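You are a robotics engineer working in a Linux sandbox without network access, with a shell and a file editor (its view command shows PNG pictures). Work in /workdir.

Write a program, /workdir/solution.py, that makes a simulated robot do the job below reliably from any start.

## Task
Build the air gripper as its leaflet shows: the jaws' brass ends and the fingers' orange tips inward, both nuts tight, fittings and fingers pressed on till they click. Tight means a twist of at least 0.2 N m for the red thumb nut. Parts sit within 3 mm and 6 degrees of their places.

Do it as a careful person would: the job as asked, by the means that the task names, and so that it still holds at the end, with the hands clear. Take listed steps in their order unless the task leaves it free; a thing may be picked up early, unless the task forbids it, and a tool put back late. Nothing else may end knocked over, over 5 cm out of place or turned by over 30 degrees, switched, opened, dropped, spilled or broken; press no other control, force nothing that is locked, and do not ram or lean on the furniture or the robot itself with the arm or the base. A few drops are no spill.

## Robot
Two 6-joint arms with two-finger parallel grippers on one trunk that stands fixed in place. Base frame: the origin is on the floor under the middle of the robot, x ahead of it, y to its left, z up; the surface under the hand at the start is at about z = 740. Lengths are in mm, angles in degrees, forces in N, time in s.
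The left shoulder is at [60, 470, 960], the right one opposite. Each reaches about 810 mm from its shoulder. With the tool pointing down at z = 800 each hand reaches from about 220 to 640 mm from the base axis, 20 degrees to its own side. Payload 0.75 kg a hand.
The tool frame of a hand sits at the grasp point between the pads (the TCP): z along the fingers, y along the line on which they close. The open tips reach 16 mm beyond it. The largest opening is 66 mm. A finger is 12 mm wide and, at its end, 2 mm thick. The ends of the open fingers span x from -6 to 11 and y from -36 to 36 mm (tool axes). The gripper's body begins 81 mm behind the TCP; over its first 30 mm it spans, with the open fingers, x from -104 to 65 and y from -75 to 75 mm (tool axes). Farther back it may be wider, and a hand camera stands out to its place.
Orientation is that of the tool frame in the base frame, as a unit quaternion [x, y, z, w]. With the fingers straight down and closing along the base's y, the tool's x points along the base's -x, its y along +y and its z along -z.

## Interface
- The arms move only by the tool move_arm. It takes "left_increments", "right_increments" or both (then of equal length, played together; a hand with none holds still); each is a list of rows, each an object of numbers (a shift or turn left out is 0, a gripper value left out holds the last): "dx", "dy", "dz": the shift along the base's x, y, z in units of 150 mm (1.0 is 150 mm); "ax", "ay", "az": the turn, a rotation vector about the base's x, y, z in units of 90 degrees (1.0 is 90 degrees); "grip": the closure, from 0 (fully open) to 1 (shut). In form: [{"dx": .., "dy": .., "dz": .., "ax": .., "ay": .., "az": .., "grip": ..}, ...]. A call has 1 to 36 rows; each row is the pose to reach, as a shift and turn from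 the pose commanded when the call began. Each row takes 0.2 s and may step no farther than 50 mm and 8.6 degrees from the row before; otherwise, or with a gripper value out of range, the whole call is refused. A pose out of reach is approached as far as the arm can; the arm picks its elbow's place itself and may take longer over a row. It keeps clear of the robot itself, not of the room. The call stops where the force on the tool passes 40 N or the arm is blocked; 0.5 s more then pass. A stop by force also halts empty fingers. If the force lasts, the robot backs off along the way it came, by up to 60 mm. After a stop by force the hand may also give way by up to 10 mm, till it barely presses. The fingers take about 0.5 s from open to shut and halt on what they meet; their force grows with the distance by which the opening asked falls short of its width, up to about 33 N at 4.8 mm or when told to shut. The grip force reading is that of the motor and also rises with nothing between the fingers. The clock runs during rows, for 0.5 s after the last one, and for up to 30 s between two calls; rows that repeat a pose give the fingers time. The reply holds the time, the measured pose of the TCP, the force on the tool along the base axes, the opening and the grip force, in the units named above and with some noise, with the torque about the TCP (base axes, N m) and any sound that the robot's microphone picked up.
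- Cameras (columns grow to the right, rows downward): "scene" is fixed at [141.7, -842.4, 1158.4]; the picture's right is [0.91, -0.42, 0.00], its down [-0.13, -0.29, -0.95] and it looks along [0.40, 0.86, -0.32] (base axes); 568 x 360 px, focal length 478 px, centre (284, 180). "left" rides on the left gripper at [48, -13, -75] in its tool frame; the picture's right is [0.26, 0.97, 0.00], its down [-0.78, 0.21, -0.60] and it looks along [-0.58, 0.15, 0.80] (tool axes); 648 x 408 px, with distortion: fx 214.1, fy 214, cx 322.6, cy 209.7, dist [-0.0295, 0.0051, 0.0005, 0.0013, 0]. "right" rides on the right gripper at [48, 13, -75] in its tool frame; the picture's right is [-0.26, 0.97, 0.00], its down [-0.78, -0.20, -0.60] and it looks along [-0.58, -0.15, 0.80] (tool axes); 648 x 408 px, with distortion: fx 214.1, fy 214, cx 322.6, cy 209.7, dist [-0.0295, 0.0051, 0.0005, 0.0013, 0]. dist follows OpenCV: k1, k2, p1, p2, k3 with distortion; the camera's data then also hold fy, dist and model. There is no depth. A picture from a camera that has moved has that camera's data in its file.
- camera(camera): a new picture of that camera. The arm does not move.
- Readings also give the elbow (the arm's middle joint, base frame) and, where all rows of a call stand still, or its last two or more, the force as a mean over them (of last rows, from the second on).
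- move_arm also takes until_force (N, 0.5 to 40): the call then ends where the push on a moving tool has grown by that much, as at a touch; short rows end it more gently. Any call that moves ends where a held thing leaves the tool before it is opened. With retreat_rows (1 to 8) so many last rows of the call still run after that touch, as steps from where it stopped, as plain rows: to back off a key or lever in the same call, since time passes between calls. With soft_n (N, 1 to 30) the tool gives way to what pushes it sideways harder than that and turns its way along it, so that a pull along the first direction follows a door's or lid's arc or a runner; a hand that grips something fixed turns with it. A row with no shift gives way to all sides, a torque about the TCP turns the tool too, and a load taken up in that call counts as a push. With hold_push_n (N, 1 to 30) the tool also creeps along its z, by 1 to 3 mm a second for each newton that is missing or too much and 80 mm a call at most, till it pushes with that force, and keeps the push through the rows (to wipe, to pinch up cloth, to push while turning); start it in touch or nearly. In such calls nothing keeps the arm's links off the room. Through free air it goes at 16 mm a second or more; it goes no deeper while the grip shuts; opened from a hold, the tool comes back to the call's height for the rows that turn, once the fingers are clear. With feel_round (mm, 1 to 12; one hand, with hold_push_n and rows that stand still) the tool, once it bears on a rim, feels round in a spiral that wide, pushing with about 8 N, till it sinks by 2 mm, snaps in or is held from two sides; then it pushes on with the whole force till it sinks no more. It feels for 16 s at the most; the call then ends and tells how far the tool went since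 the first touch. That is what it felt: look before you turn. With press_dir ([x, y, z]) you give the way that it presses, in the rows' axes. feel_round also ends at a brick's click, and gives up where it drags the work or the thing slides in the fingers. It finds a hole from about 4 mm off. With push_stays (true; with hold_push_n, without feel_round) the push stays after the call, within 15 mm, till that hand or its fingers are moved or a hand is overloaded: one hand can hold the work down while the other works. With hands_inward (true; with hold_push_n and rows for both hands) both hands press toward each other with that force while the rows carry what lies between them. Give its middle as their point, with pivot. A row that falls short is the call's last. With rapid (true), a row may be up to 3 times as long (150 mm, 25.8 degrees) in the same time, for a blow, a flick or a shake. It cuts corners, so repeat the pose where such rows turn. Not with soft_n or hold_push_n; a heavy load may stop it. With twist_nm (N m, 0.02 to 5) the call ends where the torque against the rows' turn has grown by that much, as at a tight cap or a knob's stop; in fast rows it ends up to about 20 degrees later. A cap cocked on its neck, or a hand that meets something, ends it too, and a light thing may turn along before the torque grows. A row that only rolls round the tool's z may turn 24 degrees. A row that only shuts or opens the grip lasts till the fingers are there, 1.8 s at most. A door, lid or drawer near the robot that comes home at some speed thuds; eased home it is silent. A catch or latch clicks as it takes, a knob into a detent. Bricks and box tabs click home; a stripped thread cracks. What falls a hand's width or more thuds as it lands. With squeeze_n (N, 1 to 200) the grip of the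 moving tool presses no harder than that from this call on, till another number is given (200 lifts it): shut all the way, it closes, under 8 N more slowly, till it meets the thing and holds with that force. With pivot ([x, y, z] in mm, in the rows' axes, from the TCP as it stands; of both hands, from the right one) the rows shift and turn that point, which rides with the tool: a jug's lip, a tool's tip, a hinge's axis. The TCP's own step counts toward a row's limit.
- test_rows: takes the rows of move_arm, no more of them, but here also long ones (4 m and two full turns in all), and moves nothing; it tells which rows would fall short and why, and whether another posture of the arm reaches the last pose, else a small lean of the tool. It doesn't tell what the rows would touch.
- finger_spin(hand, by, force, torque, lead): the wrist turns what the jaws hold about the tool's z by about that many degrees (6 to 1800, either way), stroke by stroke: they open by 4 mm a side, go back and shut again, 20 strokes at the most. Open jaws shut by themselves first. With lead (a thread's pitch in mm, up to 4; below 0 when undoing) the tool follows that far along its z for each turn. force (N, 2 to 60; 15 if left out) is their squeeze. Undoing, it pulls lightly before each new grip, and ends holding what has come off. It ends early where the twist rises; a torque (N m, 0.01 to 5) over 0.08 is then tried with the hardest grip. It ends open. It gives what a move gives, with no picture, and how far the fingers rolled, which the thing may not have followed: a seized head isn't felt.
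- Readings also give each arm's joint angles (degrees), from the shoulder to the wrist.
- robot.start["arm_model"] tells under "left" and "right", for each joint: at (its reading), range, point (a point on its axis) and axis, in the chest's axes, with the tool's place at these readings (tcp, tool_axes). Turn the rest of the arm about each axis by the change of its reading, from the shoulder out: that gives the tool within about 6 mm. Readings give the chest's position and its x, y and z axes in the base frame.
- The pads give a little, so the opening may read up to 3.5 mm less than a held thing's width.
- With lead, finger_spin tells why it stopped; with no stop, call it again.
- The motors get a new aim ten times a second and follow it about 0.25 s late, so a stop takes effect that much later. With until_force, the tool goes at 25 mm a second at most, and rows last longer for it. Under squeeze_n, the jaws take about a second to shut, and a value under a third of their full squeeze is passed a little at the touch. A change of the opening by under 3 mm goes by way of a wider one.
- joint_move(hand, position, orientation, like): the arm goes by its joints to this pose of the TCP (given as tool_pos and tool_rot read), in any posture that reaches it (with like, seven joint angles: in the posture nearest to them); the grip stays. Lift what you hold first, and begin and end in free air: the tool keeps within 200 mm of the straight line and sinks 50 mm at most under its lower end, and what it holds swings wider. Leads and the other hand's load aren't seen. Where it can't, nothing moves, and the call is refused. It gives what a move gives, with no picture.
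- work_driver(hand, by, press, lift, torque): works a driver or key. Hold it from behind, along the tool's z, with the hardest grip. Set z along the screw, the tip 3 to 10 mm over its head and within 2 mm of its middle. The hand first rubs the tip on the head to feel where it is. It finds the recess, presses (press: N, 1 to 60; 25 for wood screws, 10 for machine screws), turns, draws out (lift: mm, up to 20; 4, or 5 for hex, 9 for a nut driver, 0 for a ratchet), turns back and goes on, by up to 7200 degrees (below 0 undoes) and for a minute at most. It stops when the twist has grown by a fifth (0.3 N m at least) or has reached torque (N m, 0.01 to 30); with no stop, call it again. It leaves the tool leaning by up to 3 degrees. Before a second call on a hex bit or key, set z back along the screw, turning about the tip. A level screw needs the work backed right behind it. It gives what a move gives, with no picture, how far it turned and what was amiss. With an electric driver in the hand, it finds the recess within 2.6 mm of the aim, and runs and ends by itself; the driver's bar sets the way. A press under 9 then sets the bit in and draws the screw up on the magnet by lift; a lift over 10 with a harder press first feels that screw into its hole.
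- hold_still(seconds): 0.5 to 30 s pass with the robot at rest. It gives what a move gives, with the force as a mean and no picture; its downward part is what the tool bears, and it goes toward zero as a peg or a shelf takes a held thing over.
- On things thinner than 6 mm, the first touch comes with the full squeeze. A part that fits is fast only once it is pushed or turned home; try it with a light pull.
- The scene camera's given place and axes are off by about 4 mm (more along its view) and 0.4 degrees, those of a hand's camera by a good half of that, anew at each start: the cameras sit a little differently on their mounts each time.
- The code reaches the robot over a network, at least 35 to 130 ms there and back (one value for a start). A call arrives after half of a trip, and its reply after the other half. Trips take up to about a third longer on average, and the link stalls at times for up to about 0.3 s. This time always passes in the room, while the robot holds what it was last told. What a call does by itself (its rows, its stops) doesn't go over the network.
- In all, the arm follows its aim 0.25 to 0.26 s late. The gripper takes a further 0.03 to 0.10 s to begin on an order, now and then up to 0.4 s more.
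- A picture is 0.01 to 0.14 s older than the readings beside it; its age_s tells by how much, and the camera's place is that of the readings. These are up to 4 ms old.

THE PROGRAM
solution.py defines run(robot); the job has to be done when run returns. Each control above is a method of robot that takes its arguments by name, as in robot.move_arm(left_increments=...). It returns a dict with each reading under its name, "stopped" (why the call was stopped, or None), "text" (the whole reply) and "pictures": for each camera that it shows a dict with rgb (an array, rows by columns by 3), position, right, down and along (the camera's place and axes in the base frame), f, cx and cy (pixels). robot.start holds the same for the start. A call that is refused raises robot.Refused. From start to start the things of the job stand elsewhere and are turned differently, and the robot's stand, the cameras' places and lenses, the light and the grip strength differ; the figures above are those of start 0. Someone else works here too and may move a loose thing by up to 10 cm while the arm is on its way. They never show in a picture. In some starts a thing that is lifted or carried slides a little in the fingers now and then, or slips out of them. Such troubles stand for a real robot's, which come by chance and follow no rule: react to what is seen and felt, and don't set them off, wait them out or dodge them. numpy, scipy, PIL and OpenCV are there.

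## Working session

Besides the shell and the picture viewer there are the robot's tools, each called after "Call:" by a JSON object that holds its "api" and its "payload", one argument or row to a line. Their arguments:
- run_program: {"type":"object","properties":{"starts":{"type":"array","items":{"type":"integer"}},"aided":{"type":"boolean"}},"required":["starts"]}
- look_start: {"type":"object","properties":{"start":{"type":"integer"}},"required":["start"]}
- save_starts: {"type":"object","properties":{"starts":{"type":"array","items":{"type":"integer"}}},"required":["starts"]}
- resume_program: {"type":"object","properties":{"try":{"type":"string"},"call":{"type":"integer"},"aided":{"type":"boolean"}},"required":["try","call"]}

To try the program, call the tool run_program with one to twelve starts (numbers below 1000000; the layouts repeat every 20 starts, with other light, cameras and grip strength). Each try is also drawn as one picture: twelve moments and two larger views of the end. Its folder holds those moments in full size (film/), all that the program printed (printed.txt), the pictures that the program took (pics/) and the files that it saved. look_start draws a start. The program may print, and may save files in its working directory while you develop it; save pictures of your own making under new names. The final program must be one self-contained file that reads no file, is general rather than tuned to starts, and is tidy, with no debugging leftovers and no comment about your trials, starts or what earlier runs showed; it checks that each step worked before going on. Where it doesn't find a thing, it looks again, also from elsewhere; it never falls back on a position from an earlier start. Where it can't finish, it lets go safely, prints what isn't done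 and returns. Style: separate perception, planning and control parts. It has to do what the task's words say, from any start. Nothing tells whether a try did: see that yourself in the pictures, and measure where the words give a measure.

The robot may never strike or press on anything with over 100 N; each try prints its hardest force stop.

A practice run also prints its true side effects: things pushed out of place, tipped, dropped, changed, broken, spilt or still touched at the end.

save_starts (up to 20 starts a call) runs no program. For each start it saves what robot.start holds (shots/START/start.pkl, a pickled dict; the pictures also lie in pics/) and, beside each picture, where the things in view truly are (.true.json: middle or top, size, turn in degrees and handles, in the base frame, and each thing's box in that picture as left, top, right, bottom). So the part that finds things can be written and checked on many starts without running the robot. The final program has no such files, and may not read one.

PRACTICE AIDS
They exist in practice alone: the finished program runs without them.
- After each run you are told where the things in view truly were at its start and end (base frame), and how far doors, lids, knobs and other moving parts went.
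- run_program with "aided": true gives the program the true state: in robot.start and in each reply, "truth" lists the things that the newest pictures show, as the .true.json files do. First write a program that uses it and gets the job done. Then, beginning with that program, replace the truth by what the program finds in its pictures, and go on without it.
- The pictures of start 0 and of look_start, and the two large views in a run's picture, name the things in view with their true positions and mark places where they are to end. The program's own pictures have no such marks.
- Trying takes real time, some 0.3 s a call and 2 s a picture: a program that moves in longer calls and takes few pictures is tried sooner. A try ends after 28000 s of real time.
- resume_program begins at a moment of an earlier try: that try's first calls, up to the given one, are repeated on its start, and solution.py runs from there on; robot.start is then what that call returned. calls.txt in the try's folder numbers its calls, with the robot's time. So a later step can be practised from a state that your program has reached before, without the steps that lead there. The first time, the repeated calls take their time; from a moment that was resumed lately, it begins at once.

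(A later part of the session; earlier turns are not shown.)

```bash
cd /workdir && cat src/g_planning.py dev.py devtail.py ex2.py t1.py t4.py mont.py
```

```text
# ======================================================================================
# Planning: room, reach and ways
# ======================================================================================

DOWN = np.diag([-1.0, 1.0, -1.0])
PINCH = np.array([PAD_X, 0.0, 13.0])
HAND_BOXES = {
    "rail": ((-27, 27), (-76, 76), (-112, -80)),
    "camera": ((25, 65), (-27, 27), (-93, -67)),
    "bracket": ((-112, -27), (-28, 28), (-137, -90)),
    "wrist": ((-38, 38), (-38, 38), (-200, -112)),
}


def tool_pose(pinch, yaw=0.0, lean=0.0):
    """The tool with its pads at a point, turned about the vertical, then leaning about the line they close on."""
    rotation = turn((0, 0, yaw)) @ turn((0, -lean, 0)) @ DOWN
    return pose(pinch - rotation @ PINCH, rotation)


class Hull:
    """A convex piece of the hand or its load, in the tool's frame, that is to keep a margin."""

    def __init__(self, points, margin=0.0):
        self.points, self.margin = np.asarray(points, float), margin
        self.planes = np.unique(ConvexHull(self.points).equations.round(4), axis=0)


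@functools.cache
def hand_hulls(width):
    hulls = [Hull(list(itertools.product(*box)), 5.0) for box in HAND_BOXES.values()]
    for shape, margin in ((FINGER_BLADE, 0.0), (FINGER_KNUCKLE, 2.0)):
        hulls += [Hull(points, margin) for points in both_fingers(shape, width)]
    return hulls


@functools.cache
def wire_points(kind):
    """Points along all edges of a kind's solids."""
    points = []
    for _, corners in kind.shape.solids:
        lower, upper = np.split(corners[::max(1, len(corners) // 24)], 2)
        for starts, ends in ((lower, upper), (lower, np.roll(lower, 1, 0)), (upper, np.roll(upper, 1, 0))):
            for start, end in zip(starts, ends):
                points.append(np.linspace(start, end, int(np.linalg.norm(end - start) / 4) + 2))
    return np.concatenate(points)


class Room:
    """The table and the things on it, as obstacles."""

    FAR = 40.0

    def __init__(self, placed):
        """placed lists (kind, pose)."""
        self.points = np.concatenate([apply(place, wire_points(kind)) for kind, place in placed] + [np.zeros((0, 3))])
        shape = Shape()
        for kind, place in placed:
            shape.include(kind.shape, place, edges=False)
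        self.planes = [planes for planes, _ in shape.solids]
        self.low = np.array([corners.min(0) for _, corners in shape.solids]).reshape(-1, 3) - self.FAR
        self.high = np.array([corners.max(0) for _, corners in shape.solids]).reshape(-1, 3) + self.FAR

    def clearance(self, tool, hulls):
        """About the smallest distance between the hulls and the obstacles."""
        corners = apply(tool, np.concatenate([hull.points for hull in hulls]))
        margins = np.concatenate([np.full(len(hull.points), hull.margin) for hull in hulls])
        least = min(self.FAR, (corners[:, 2] - TABLE_Z - margins).min())
        near = ((corners[:, None] > self.low) & (corners[:, None] < self.high)).all(2)
        for index in np.flatnonzero(near.any(0)):
            planes, chosen = self.planes[index], near[:, index]
            least = min(least, ((corners[chosen] @ planes[:, :3].T - planes[:, 3]).max(1) - margins[chosen]).min())
        within = ((self.points > corners.min(0) - self.FAR) & (self.points < corners.max(0) + self.FAR)).all(1)
        points = apply(inverse(tool), self.points[within])
        for hull in hulls if len(points) else ():
            least = min(least, (points @ hull.planes[:, :3].T + hull.planes[:, 3]).max(1).min() - hull.margin)
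        return least


def strain(linkage, tool):
    """What a pose of the tool asks of an arm; infinite where it can't be taken."""
    slack = linkage.slack(tool)
    if slack < 4:
        return np.inf
    twist, pitch, roll = np.abs(linkage.wrist_angles(tool))
    if twist > 80 or not 14 < pitch < 115 or roll > 163:
        return np.inf
    return 0.04 * max(30 - slack, 0) ** 2 + 0.1 * twist + 0.05 * roll + 0.3 * max(roll - 110, 0) + 0.5 * max(30 - pitch, 0)


def within_reach(linkage, tool, slack=12.0):
    """The pose, drawn toward the shoulder on its level as far as it must be."""
    line = linkage.wrist(tool) - linkage.shoulder
    span = linkage.upper_arm + linkage.forearm - slack
    excess = np.linalg.norm(line[:2]) - np.sqrt(max(span ** 2 - line[2] ** 2, 0))
    return pose(tool[:3, 3] - max(excess, 0) * unit(line * (1, 1, 0)), tool[:3, :3])


def blend(linkage, start, end, share):
    """A pose between two others, on a way that keeps the wrist's roll within its range."""
    along = unit((1 - share) * start[:3, 2] + share * end[:3, 2])
    position = (1 - share) * start[:3, 3] + share * end[:3, 3]
    swing = np.cross(start[:3, 2], along)
    tool = pose(position, turn(unit(swing) * np.degrees(np.arcsin(np.linalg.norm(swing)))) @ start[:3, :3])
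    roll = (1 - share) * linkage.wrist_angles(start)[2] + share * linkage.wrist_angles(end)[2]
    return pose(position, turn(along * (roll - linkage.wrist_angles(tool)[2])) @ tool[:3, :3])


def leg(linkage, start, end, first=12.0, last=12.0, fastest=42.0):
    """Poses from one to another whose steps, in mm, grow from the first and shrink to the last."""
    step = gap(end, start)
    roll = abs(linkage.wrist_angles(end)[2] - linkage.wrist_angles(start)[2])
    swing = np.degrees(np.arccos(np.clip(start[:3, 2] @ end[:3, 2], -1, 1)))
    length = max(np.linalg.norm(step[:3]), 5.5 * max(np.linalg.norm(step[3:]), np.hypot(roll, swing)), 1e-3)
    marks = [0.0]
    while marks[-1] < length:
        marks.append(marks[-1] + min(fastest, first + 0.7 * marks[-1], last + 0.4 * (length - marks[-1])))
    if np.linalg.norm(step[3:]) < 10 and roll < 90:
        return [nudged(start, step * mark / marks[-1]) for mark in marks[1:]]
    return [blend(linkage, start, end, mark / marks[-1]) for mark in marks[1:-1]] + [end]


def way(linkage, room, hulls, start, goal):
    """Poses that lead clear of the room from the start to the goal and come down on it from above."""
    best = (-np.inf, None)
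    for height in (0, 800, 850, 900, 950, 1000):
        over_start = within_reach(linkage, raised(start, max(height - start[2, 3], 0)))
        over_goal = within_reach(linkage, raised(goal, max(height - goal[2, 3], 24)), 4.0)
        rise = leg(linkage, start, over_start, 20, 25) if height > start[2, 3] else []
        across = leg(linkage, over_start, over_goal, 25, 20)
        margin = min(room.clearance(raised(tool, -22), hulls) for tool in across[:-1] or across)
        best = max(best, (margin, rise + across + leg(linkage, over_goal, goal, 14, 4)), key=lambda option: option[0])
        if margin > 15:
            break
    return best[1]


# ======================================================================================
# Planning: grasps and seats
# ======================================================================================

class Hold:
    """A way to pinch a thing: the point on it, the turn of the hand about its z and its width there."""

    def __init__(self, point, yaw, width, for_seat=True):
        self.point, self.yaw, self.width, self.for_seat = np.array(point, float), yaw, width, for_seat


HOLDS = {
    "fitting": [Hold((0, 0, 20), 0, 14)],
    "sensor": [Hold((0, 0, 31), 0, 13)],
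    "piston": [Hold((0, 0, 25), 0, 12)],
    "guide": [Hold((0, 0, 8), 90, 48)],
    "jaw": [Hold((0, 0, 21), yaw, 12) for yaw in (0, 90, 180, 270)],
    "cover": [Hold((0, 0, 3), 90, 48)],
    "nut": [Hold((0, 0, 19), 0, 25)],
    "finger": [*(Hold((0, 0, 36), yaw, 18.5) for yaw in (90, 270)),
               *(Hold((0, 5.6, 42), yaw, 30, for_seat=False) for yaw in (0, 180))],
}
GRASP_PLAY, RELEASE_PLAY = 16.0, 8.0
EASY_COST = 40.0


class Seat:
    """Where a part belongs: on which thing, where on it, and how high above that its guidance begins."""

    def __init__(self, name, base, place, depth):
        self.name, self.base, self.place, self.depth = name, base, place, depth
        self.part = None

    @property
    def pose(self):
        base = self.base.part if isinstance(self.base, Seat) else self.base
        return base.pose @ self.place


def seats_in_order(body):
    """The leaflet's steps."""
    fittings = [Seat("fitting", body, pose((x, y, z - 11)), 11) for x, y, z in PORTS[::-1]]
    sensors = [Seat("sensor", body, pose((x, y, z - 24.5)), 24.5) for x, y, z in SENSOR_HOLES[::-1]]
    piston = Seat("piston", body, pose((0, 0, BLOCK_TOP - 20)), 20)
    guide = Seat("guide", body, pose((0, 0, BLOCK_TOP)), STUD_TOP - BLOCK_TOP)
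    jaws = [Seat("jaw", guide, upright(0, side * 24.0, 4, 90 + 90 * side), 12) for side in (1, -1)]
    cover = Seat("cover", body, pose((0, 0, BLOCK_TOP + GUIDE_HEIGHT)), 19)
    nuts = [Seat("nut", body, pose((0, side * STUD_Y, BLOCK_TOP + GUIDE_HEIGHT + COVER_HEIGHT)), 9) for side in (1, -1)]
    fingers = [Seat("finger", jaw, pose((0, 0, 18)), 13) for jaw in jaws]
    return [*fittings, *sensors, piston, guide, *jaws, cover, *nuts, *fingers]


class Plan:
    """One carrying of a thing: by which hand, held how, taken under which of its turns, and to what pose."""

    def __init__(self, side, thing, hold, lean, spin, goal, cost):
        self.side, self.thing, self.hold, self.lean = side, thing, hold, lean
        self.spin, self.goal, self.cost = spin, goal, cost
        self.grasp = tool_pose(hold.point, hold.yaw, lean)
        self.to_seat = False

    @property
    def take(self):
        """The tool's pose at the thing, as it is known now."""
        return self.thing.pose @ spun(self.spin) @ self.grasp


def spun(angle):
    return upright(0, 0, 0, angle)


class Planner:
    """Chooses grasps that serve both where a thing is and where it has to go."""

    def __init__(self, world):
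        self.world = world

    def room(self, *but):
        return Room([(thing.kind, thing.pose) for thing in self.world.known(*but) if not thing.holder])

    def best_turn(self, side, room, places, grasp, opening, rise):
        """Among poses of a thing, the cost and index of the one that a hand serves best with that grasp."""
        linkage = self.world.hands[side].linkage
        tools = [place @ grasp for place in places]
        costs = [strain(linkage, tool) if linkage.slack(raised(tool, rise)) > 3 else np.inf for tool in tools]
        best = (np.inf, None)
        for index in np.argsort(costs):
            if costs[index] >= best[0]:
                break
            clearance = min(room.clearance(raised(tools[index], height), hand_hulls(opening)) for height in (0, rise / 2))
            if clearance > 1.5:
                best = min(best, (costs[index] + 3 * max(5 - clearance, 0), index), key=lambda option: option[0])
        return best

    def carry(self, side, thing, goals, depth, holds, leans):
        """The best plan for one hand to take the thing to one of the goal poses, or None."""
        room, room_there = self.room(), self.room(thing)
        starts = [thing.pose @ spun(angle) for angle in thing.kind.turns]
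        best = None
        for lean, hold in itertools.product(sorted(leans, key=abs), holds):
            if best and best.cost <= abs(lean):
                break
            grasp = tool_pose(hold.point, hold.yaw, lean)
            take, spin = self.best_turn(side, room, starts, grasp, min(hold.width + GRASP_PLAY, OPEN_WIDTH), 35)
            if spin is None:
                continue
            put, goal = self.best_turn(side, room_there, goals, grasp, hold.width + RELEASE_PLAY, depth + 15)
            if goal is not None and (not best or abs(lean) + take + put < best.cost):
                best = Plan(side, thing, hold, lean, thing.kind.turns[spin], goals[goal], abs(lean) + take + put)
        return best

    def to_seat(self, thing, seat):
        goals = [seat.pose @ spun(angle) for angle in thing.kind.turns]
        holds = [hold for hold in HOLDS[seat.name] if hold.for_seat]
        leans = range(-8, 9) if seat.name == "nut" else range(-24, 25, 4)
        plan = self.carry("right", thing, goals, seat.depth, holds, leans)
        if plan:
            plan.to_seat = True
        return plan

    def free_spots(self, thing, near):
        """Places on the mat with room round them, the best first."""
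        points = self.room(thing).points
        spots = np.array(list(itertools.product(range(290, 461, 10), range(-380, 61, 10))), float)
        free = cKDTree(points[:, :2]).query(spots)[0] - thing.kind.radius
        costs = np.linalg.norm(spots - near, axis=1) + 4 * np.maximum(45 - free, 0) + 1000 * (free < 15)
        return spots[np.argsort(costs)]

    def to_mat(self, thing, seat):
        """A plan that stands the thing where the right hand can take it to its seat."""
        plans = []
        for side, near in (("left", (330, -50)), ("right", (400, -240))):
            x, y = self.free_spots(thing, near)[0]
            if thing.kind.round:
                goals = [upright(x, y, TABLE_Z, angle) for angle in thing.kind.turns]
            else:
                goals = [upright(x, y, TABLE_Z, yaw_of(seat.pose) + angle) for angle in range(-180, 180, 30)]
            plans.append(self.carry(side, thing, goals, 0, HOLDS[seat.name], range(-40, 61, 5)))
        return min(filter(None, plans), key=lambda plan: plan.cost, default=None)

    def next_move(self, thing, seat):
        """Straight to the seat where that is easy, else by way of the mat."""
        direct = self.to_seat(thing, seat)
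        if direct and (direct.cost < EASY_COST or thing.staged):
            return direct
        return self.to_mat(thing, seat) or direct
import pickle,glob,sys,os,json,time,itertools
import numpy as np,cv2
from mont import mont
np.set_printoptions(precision=2,suppress=True,linewidth=170)
for _f in sorted(glob.glob('/workdir/src/*.py')):
    exec(compile(open(_f).read(),_f,'exec'),globals())
def draw(pic,items,scale=2,box=None,masked=True,focus=None):
    """items: (shape, pose in camera frame)"""
    im=np.clip(255*(np.clip(pic.rgb,0,None)/255.)**0.8,0,255).astype(np.uint8)[:,:,::-1].copy()
    if masked: im[pic.free==0]=(im[pic.free==0]*0.7+np.array([40,0,0])).astype(np.uint8)
    E=[Edges(pic,s,T,[o for j,o in enumerate(items) if j!=i],most=3000) for i,(s,T) in enumerate(items)]
    if box is None: box=(0,0,*pic.size)
    if isinstance(box,(int,float)):
        c=pic.project(focus) if focus is not None else pic.size/2
        c=np.clip(c,box,pic.size-box).astype(int); box=(c[0]-box,c[1]-box,c[0]+box,c[1]+box)
    x0,y0,x1,y1=[int(b) for b in box]
    im=cv2.resize(im[y0:y1,x0:x1],None,fx=scale,fy=scale,interpolation=cv2.INTER_CUBIC)
    for e in E:
        if not len(e): continue
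        off,sc=pic.edge_peaks(e,1.5); m=(sc*np.exp(-.5*(off/.6)**2)).max(0)
        for p,q in zip(e.pixel,m):
            cv2.circle(im,(int((p[0]-x0+.5)*scale*16-8),int((p[1]-y0+.5)*scale*16-8)),12,(0,255,0) if q>.3 else (255,0,255),-1,cv2.LINE_AA,4)
    return im
def show(world,view,scale=1,box=None,focus=None):
    back=inverse(view.hand.camera().pose)
    f=apply(back@focus.pose,focus.kind.middle) if focus is not None else None
    return draw(view.picture,[(t.kind.shape,back@t.pose) for t in world.known()],scale,box,focus=f)
NAMES={'gripper piston':'piston','jaw guide':'guide','blue cover plate':'cover','sliding jaw':'jaw','yellow sensor':'sensor','gripper finger':'finger','air fitting':'fitting','red thumb nut':'nut','kit board':'board'}
def truth_poses(things):
    out=[]
    for t in things:
        n=NAMES.get(t['name'])
        if n:
            T=upright(*t['centre'][:2],t['foot_top_z'][0],t['yaw']+90)
            out.append((n,T@pose((0,-{'jaw':3,'finger':5.7}.get(n,0),0))))
    return out
def truth_of(s):
    th={}
    for f in glob.glob(f'/workdir/shots/{s%20}/pics/*.true.json'):
        for t in json.load(open(f))['things']: th[(t['name'],tuple(t['centre']))]=t
    return truth_poses(th.values())
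def versus(thing,truth):
    c=[T for n,T in truth if n==thing.kind.name]
    if not c: return np.r_[thing.pose[:3,3],yaw_of(thing.pose)]
    T=min(c,key=lambda T:np.linalg.norm(T[:3,3]-thing.pose[:3,3]))
    return np.r_[thing.pose[:3,3]-T[:3,3],0 if thing.kind.round else wrap(yaw_of(thing.pose)-yaw_of(T),360/len(thing.kind.turns))]
def load_log(d):
    out=[];f=open(f'/workdir/runs/{d}/log.pkl','rb')
    try:
        while True: out.append(pickle.load(f))
    except (EOFError,pickle.UnpicklingError): return out


# ---- development only ----
import pickle as _pickle, time as _time, sys as _sys
np.set_printoptions(precision=1, suppress=True, linewidth=200)
class _Tap:
    """Logs every call."""
    def __init__(self, robot):
        self.robot, self.start, self.Refused, self.log = robot, robot.start, robot.Refused, []
        self.notes = open('notes.txt', 'w'); self.t0 = _time.time(); self.file = open('log.pkl', 'wb'); self.calls = 0; self.time = 0
        _pickle.dump(('start', {}, robot.start), self.file)
    def __getattr__(self, name):
        def call(**kw):
            self.calls += 1
            r = getattr(self.robot, name)(**kw)
            _pickle.dump((name, kw, r), self.file); self.file.flush(); self.time = r.get('time', self.time); self.last = r
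            extra = [l for l in r['text'].split('\n') if l and not l.startswith(('time', 'left', 'right', 'chest'))] if name != 'camera' else []
            if extra or r['stopped']: note('   !!', name, r['stopped'], extra)
            return r
        return call
def note(*a):
    print(f'[{_TAP.calls} {_TAP.time:.0f}s]', *a, file=_TAP.notes, flush=True)
def _tap(robot):
    global _TAP
    _TAP = _Tap(robot); return _TAP
def run(robot):
    robot=_tap(robot);W=World(robot.start);L,R=(Arm(robot,W.hands[s]) for s in ('left','right'));room=Room([])
    L.travel(room,tool_pose((250,330,1000)),hand_hulls(66))
    for yaw,lean in ((-25,0),(20,0),(65,0),(110,0),(155,0)):
        R.travel(room,tool_pose((280,-540,980),yaw,lean),hand_hulls(66));robot.camera(camera='scene')
    for yaw in (0,90):
        R.travel(room,pose((420,-130,1080),turn((-80,0,0))@turn((0,0,yaw+90))@DOWN.copy()) if False else pose((420,-130,1080),turn((0,0,45))@turn((0,-85,0))@turn((0,0,yaw))@DOWN),hand_hulls(66))
        L.travel(room,pose((520,-10,1040),turn((0,0,-125))@turn((0,-70,0))@DOWN) if False else tool_pose((480,0,1080),-100,60),hand_hulls(66));robot.camera(camera='left')
from dev import *
ims=[]
for s in map(int,sys.argv[1:]):
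    st=pickle.load(open(f'shots/{s}/start.pkl','rb'));L=[l for l in pickle.load(open(f'runs/004_start{s}/log.pkl','rb')) if l[0]=='cam' and l[2]!='fing']
    W=World(st);tr=truth_of(s);t0=time.time()
    for _,h,tag,shot,rd in L:
        W.hands[h].width=rd[h+'_grip_width'];t=time.time();v=W.take_in(shot,h);t1=time.time()
        before=set(W.known())
        if h=='left':
            if not W.one('board').known:
                W.find(v,'board')
                if W.one('board').known: W.fill_nests(v)
        else:
            W.find(v,'body');W.find_leaflet(v)
            for n in ('guide','cover')+(('finger','jaw') if tag=='loose' else ()): W.find(v,n)
        if len(sys.argv)<4: print(h,tag,round(t1-t,2),round(time.time()-t1,2),W.hands[h].calibrations,' '.join(f"{'*' if t not in before else ''}{t.kind.name}:{t.support:.2f}" for t in W.things if t in v.seen),'| miss',[t.kind.name for t in W.known() if t.misses])
        ims.append(show(W,v))
    print(s,round(time.time()-t0,1),'; '.join(f"{t.kind.name} {versus(t,tr).round(0).astype(int) if t.known else 'NONE'} {t.support:.2f}".replace('  ',' ') for t in W.things))
    print(W.hands['right'].joints.value,W.hands['left'].joints.value,gap(W.hands['right'].mount.value,W.hands['right'].told_mount))
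mont(ims[:8],3,'v/a.png')
from dev import *
def world_of(s):
    st=pickle.load(open(f'shots/{s}/start.pkl','rb'));W=World(st);tr=truth_of(s)
    for n,T in tr+[('body',upright(525,-120,740)),('leaflet',upright(718,-105,740))]:
        t=[t for t in W.all(n) if not t.known][0];t.place.value=T;t.known=True
    return W
def lean_of(p): return f"{p.side[0]}{p.lean}/{p.cost:.0f}"
if __name__=='__main__':
  for s in map(int,sys.argv[1:]):
    W=world_of(s);P=Planner(W);out=[];t0=time.time()
    for seat in seats_in_order(W.one('body')):
        c=[t for t in W.all(seat.name) if t.known and not t.seat]
        if not c: out.append(seat.name+' unknown');seat.part=W.one('body');continue
        t=c[0];txt=seat.name[:3]+':'
        for k in range(3):
            p=P.next_move(t,seat);t.staged=True
            if not p: txt+='FAIL';t.place.value=seat.pose;break
            txt+=lean_of(p)+('' if p.to_seat else '>');t.place.value=p.goal
            if p.to_seat: break
        t.seat=seat;seat.part=t;out.append(txt)
    print(s,' '.join(out),round(time.time()-t0))
import cv2,numpy as np,sys
def mont(ims,cols,out,scale=1,labels=None):
    h=max(i.shape[0] for i in ims);w=max(i.shape[1] for i in ims)
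    rows=(len(ims)+cols-1)//cols
    M=np.zeros((rows*h,cols*w,3),np.uint8)
    for k,i in enumerate(ims):
        r,c=divmod(k,cols)
        M[r*h:r*h+i.shape[0],c*w:c*w+i.shape[1]]=i
    if scale!=1: M=cv2.resize(M,None,fx=scale,fy=scale,interpolation=cv2.INTER_CUBIC if scale>1 else cv2.INTER_AREA)
    if labels:
        for k,l in enumerate(labels):
            r,c=divmod(k,cols)
            cv2.putText(M,str(l),(int(c*w*scale)+4,int(r*h*scale)+16),cv2.FONT_HERSHEY_SIMPLEX,0.5,(0,0,0),3)
            cv2.putText(M,str(l),(int(c*w*scale)+4,int(r*h*scale)+16),cv2.FONT_HERSHEY_SIMPLEX,0.5,(0,255,255),1)
    cv2.imwrite(out,M)
if __name__=='__main__':
    out=sys.argv[1];cols=int(sys.argv[2]);sc=float(sys.argv[3])
    mont([cv2.imread(p) for p in sys.argv[4:]],cols,out,sc,[p.split('/')[-1][:-4] for p in sys.argv[4:]])
```

View /workdir/start0/pics/000_scene.png

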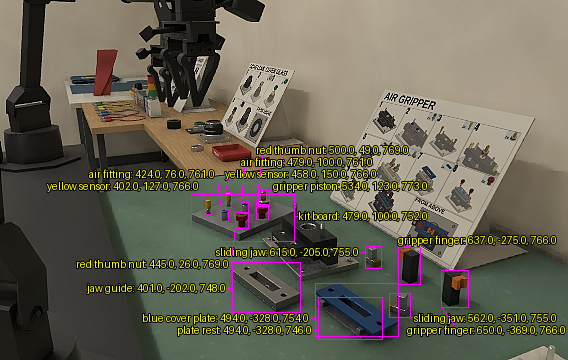

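```bash
cd /workdir && ls v runs/003_start0 runs/003_start0/pics runs/002_start0/pics | head -120; cat shots/0/pics/000_scene.true.json | head -c 3000
```

```text
runs/002_start0/pics:
000_left.json
000_left.png
000_right.json
000_right.png
000_scene.json
000_scene.png
003_right.json
003_right.png
005_right.json
005_right.png
008_right.json
008_right.png
010_right.json
010_right.png
012_right.json
012_right.png
013_scene.json
013_scene.png

runs/003_start0:
calls.txt
film
film.png
log.pkl
pics
printed.txt
solution.py

runs/003_start0/pics:
000_left.json
000_left.png
000_right.json
000_right.png
000_scene.json
000_scene.png
003_right.json
003_right.png
005_right.json
005_right.png
008_right.json
008_right.png
010_right.json
010_right.png
012_right.json
012_right.png
015_right.json
015_right.png
017_right.json
017_right.png
020_right.json
020_right.png
022_right.json
022_right.png
024_right.json
024_right.png
027_right.json
027_right.png
029_right.json
029_right.png
031_right.json
031_right.png
034_right.json
034_right.png
036_right.json
036_right.png
038_right.json
038_right.png
041_right.json
041_right.png
043_right.json
043_right.png
045_right.json
045_right.png
048_right.json
048_right.png
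050_right.json
050_right.png
053_right.json
053_right.png
055_right.json
055_right.png
058_right.json
058_right.png
060_right.json
060_right.png
062_left.json
062_left.png
065_left.json
065_left.png
067_left.json
067_left.png
069_left.json
069_left.png
071_left.json
071_left.png
074_left.json
074_left.png
076_left.json
076_left.png
078_left.json
078_left.png
083_right.json
083_right.png
086_right.json
086_right.png
088_right.json
088_right.png
090_right.json
090_right.png
092_right.json
092_right.png
094_right.json
094_right.png
097_right.json
097_right.png
099_right.json
099_right.png
101_right.json
101_right.png
{"time_s": 0.0, "things": [{"name": "gripper piston", "centre": [534.0, 123.0, 773.0], "size": [26.0, 26.0, 35.0], "yaw": 113.0, "tilt": 0, "foot_top_z": [756.0, 791.0], "box": [258, 190, 269, 206]}, {"name": "jaw guide", "centre": [401.0, -202.0, 748.0], "size": [132.0, 48.0, 16.0], "yaw": -78.0, "tilt": 0, "foot_top_z": [740.0, 756.0], "box": [232, 262, 300, 312]}, {"name": "blue cover plate", "centre": [494.0, -328.0, 754.0], "size": [132.0, 48.0, 5.0], "yaw": -81.0, "tilt": 0, "foot_top_z": [752.0, 757.0], "box": [315, 283, 398, 336]}, {"name": "sliding jaw", "centre": [615.0, -205.0, 755.0], "size": [26.0, 16.0, 31.0], "yaw": 96.0, "tilt": 0, "foot_top_z": [740.0, 771.0], "box": [365, 246, 381, 268]}, {"name": "yellow sensor", "centre": [402.0, 127.0, 766.0], "size": [13.0, 13.0, 44.0], "yaw": 113.0, "tilt": 0, "foot_top_z": [744.0, 788.0], "box": [205, 199, 211, 214]}, {"name": "sliding jaw", "centre": [562.0, -351.0, 755.0], "size": [26.0, 16.0, 31.0], "yaw": -63.0, "tilt": 0, "foot_top_z": [740.0, 771.0], "box": [389, 293, 410, 317]}, {"name": "yellow sensor", "centre": [458.0, 150.0, 766.0], "size": [13.0, 13.0, 44.0], "yaw": 113.0, "tilt": 0, "foot_top_z":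 [744.0, 788.0], "box": [225, 192, 231, 207]}, {"name": "gripper finger", "centre": [637.0, -275.0, 766.0], "size": [30.0, 19.0, 52.0], "yaw": -85.0, "tilt": 0, "foot_top_z": [740.0, 792.0], "box": [398, 247, 420, 284]}, {"name": "air fitting", "centre": [424.0, 76.0, 761.0], "size": [14.0, 14.0, 32.0], "yaw": 113.0, "tilt": 0, "foot_top_z": [745.0, 777.0], "box": [221, 209, 228, 221]}, {"name": "red thumb nut", "centre": [445.0, 26.0, 769.0], "size": [26.0, 26.0, 27.0], "yaw": 113.0, "tilt": 0, "foot_top_z": [756.0, 783.0], "box": [235, 212, 248, 228]}, {"name": "gripper finger", "centre": [650.0, -369.0, 766.0], "size": [30.0, 19.0, 52.0], "yaw": 85.0, "tilt": 0, "foot_top_z": [740.0, 792.0], "box": [441, 270, 468, 307]}, {"name": "air fitting", "centre": [479.0, 100.0, 761.0], "size": [14.0, 14.0, 32.0], "yaw": 113.0, "tilt": 0, "foot_top_z": [745.0, 777.0], "box": [241, 202, 248, 213]}, {"name": "red thumb nut", "centre": [500.0, 49.0, 769.0], "size": [26.0, 26.0, 27.0], "yaw": 113.0, "tilt": 0, "foot_top_z": [756.0, 783.0], "box": [256, 204, 268, 219]}, {"name": "kit board", "centre": [479.0, 100.0, 752.0], "size": [160.0, 180.0, 24.0], "yaw": -67.0, "tilt": 0, "foot_top_z": [740.0, 764.0], "box": [191, 194, 294, 241]}, {"name": "plate rest", "centre": [494.0, -328.0, 746.0], "size": [100.0, 60.0, 12.0], "yaw": -81.0, "tilt": 0, "foot_top_z": [740.0, 752.0], "box": [318, 297, 382, 339]}]}
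```

```bash
cd /workdir && python3 mont.py v/a.png 2 1.5 runs/002_start0/pics/00[358]_right.png runs/002_start0/pics/01[02]_right.png; ls v
```

```text
a.png
b.png
c.png
```

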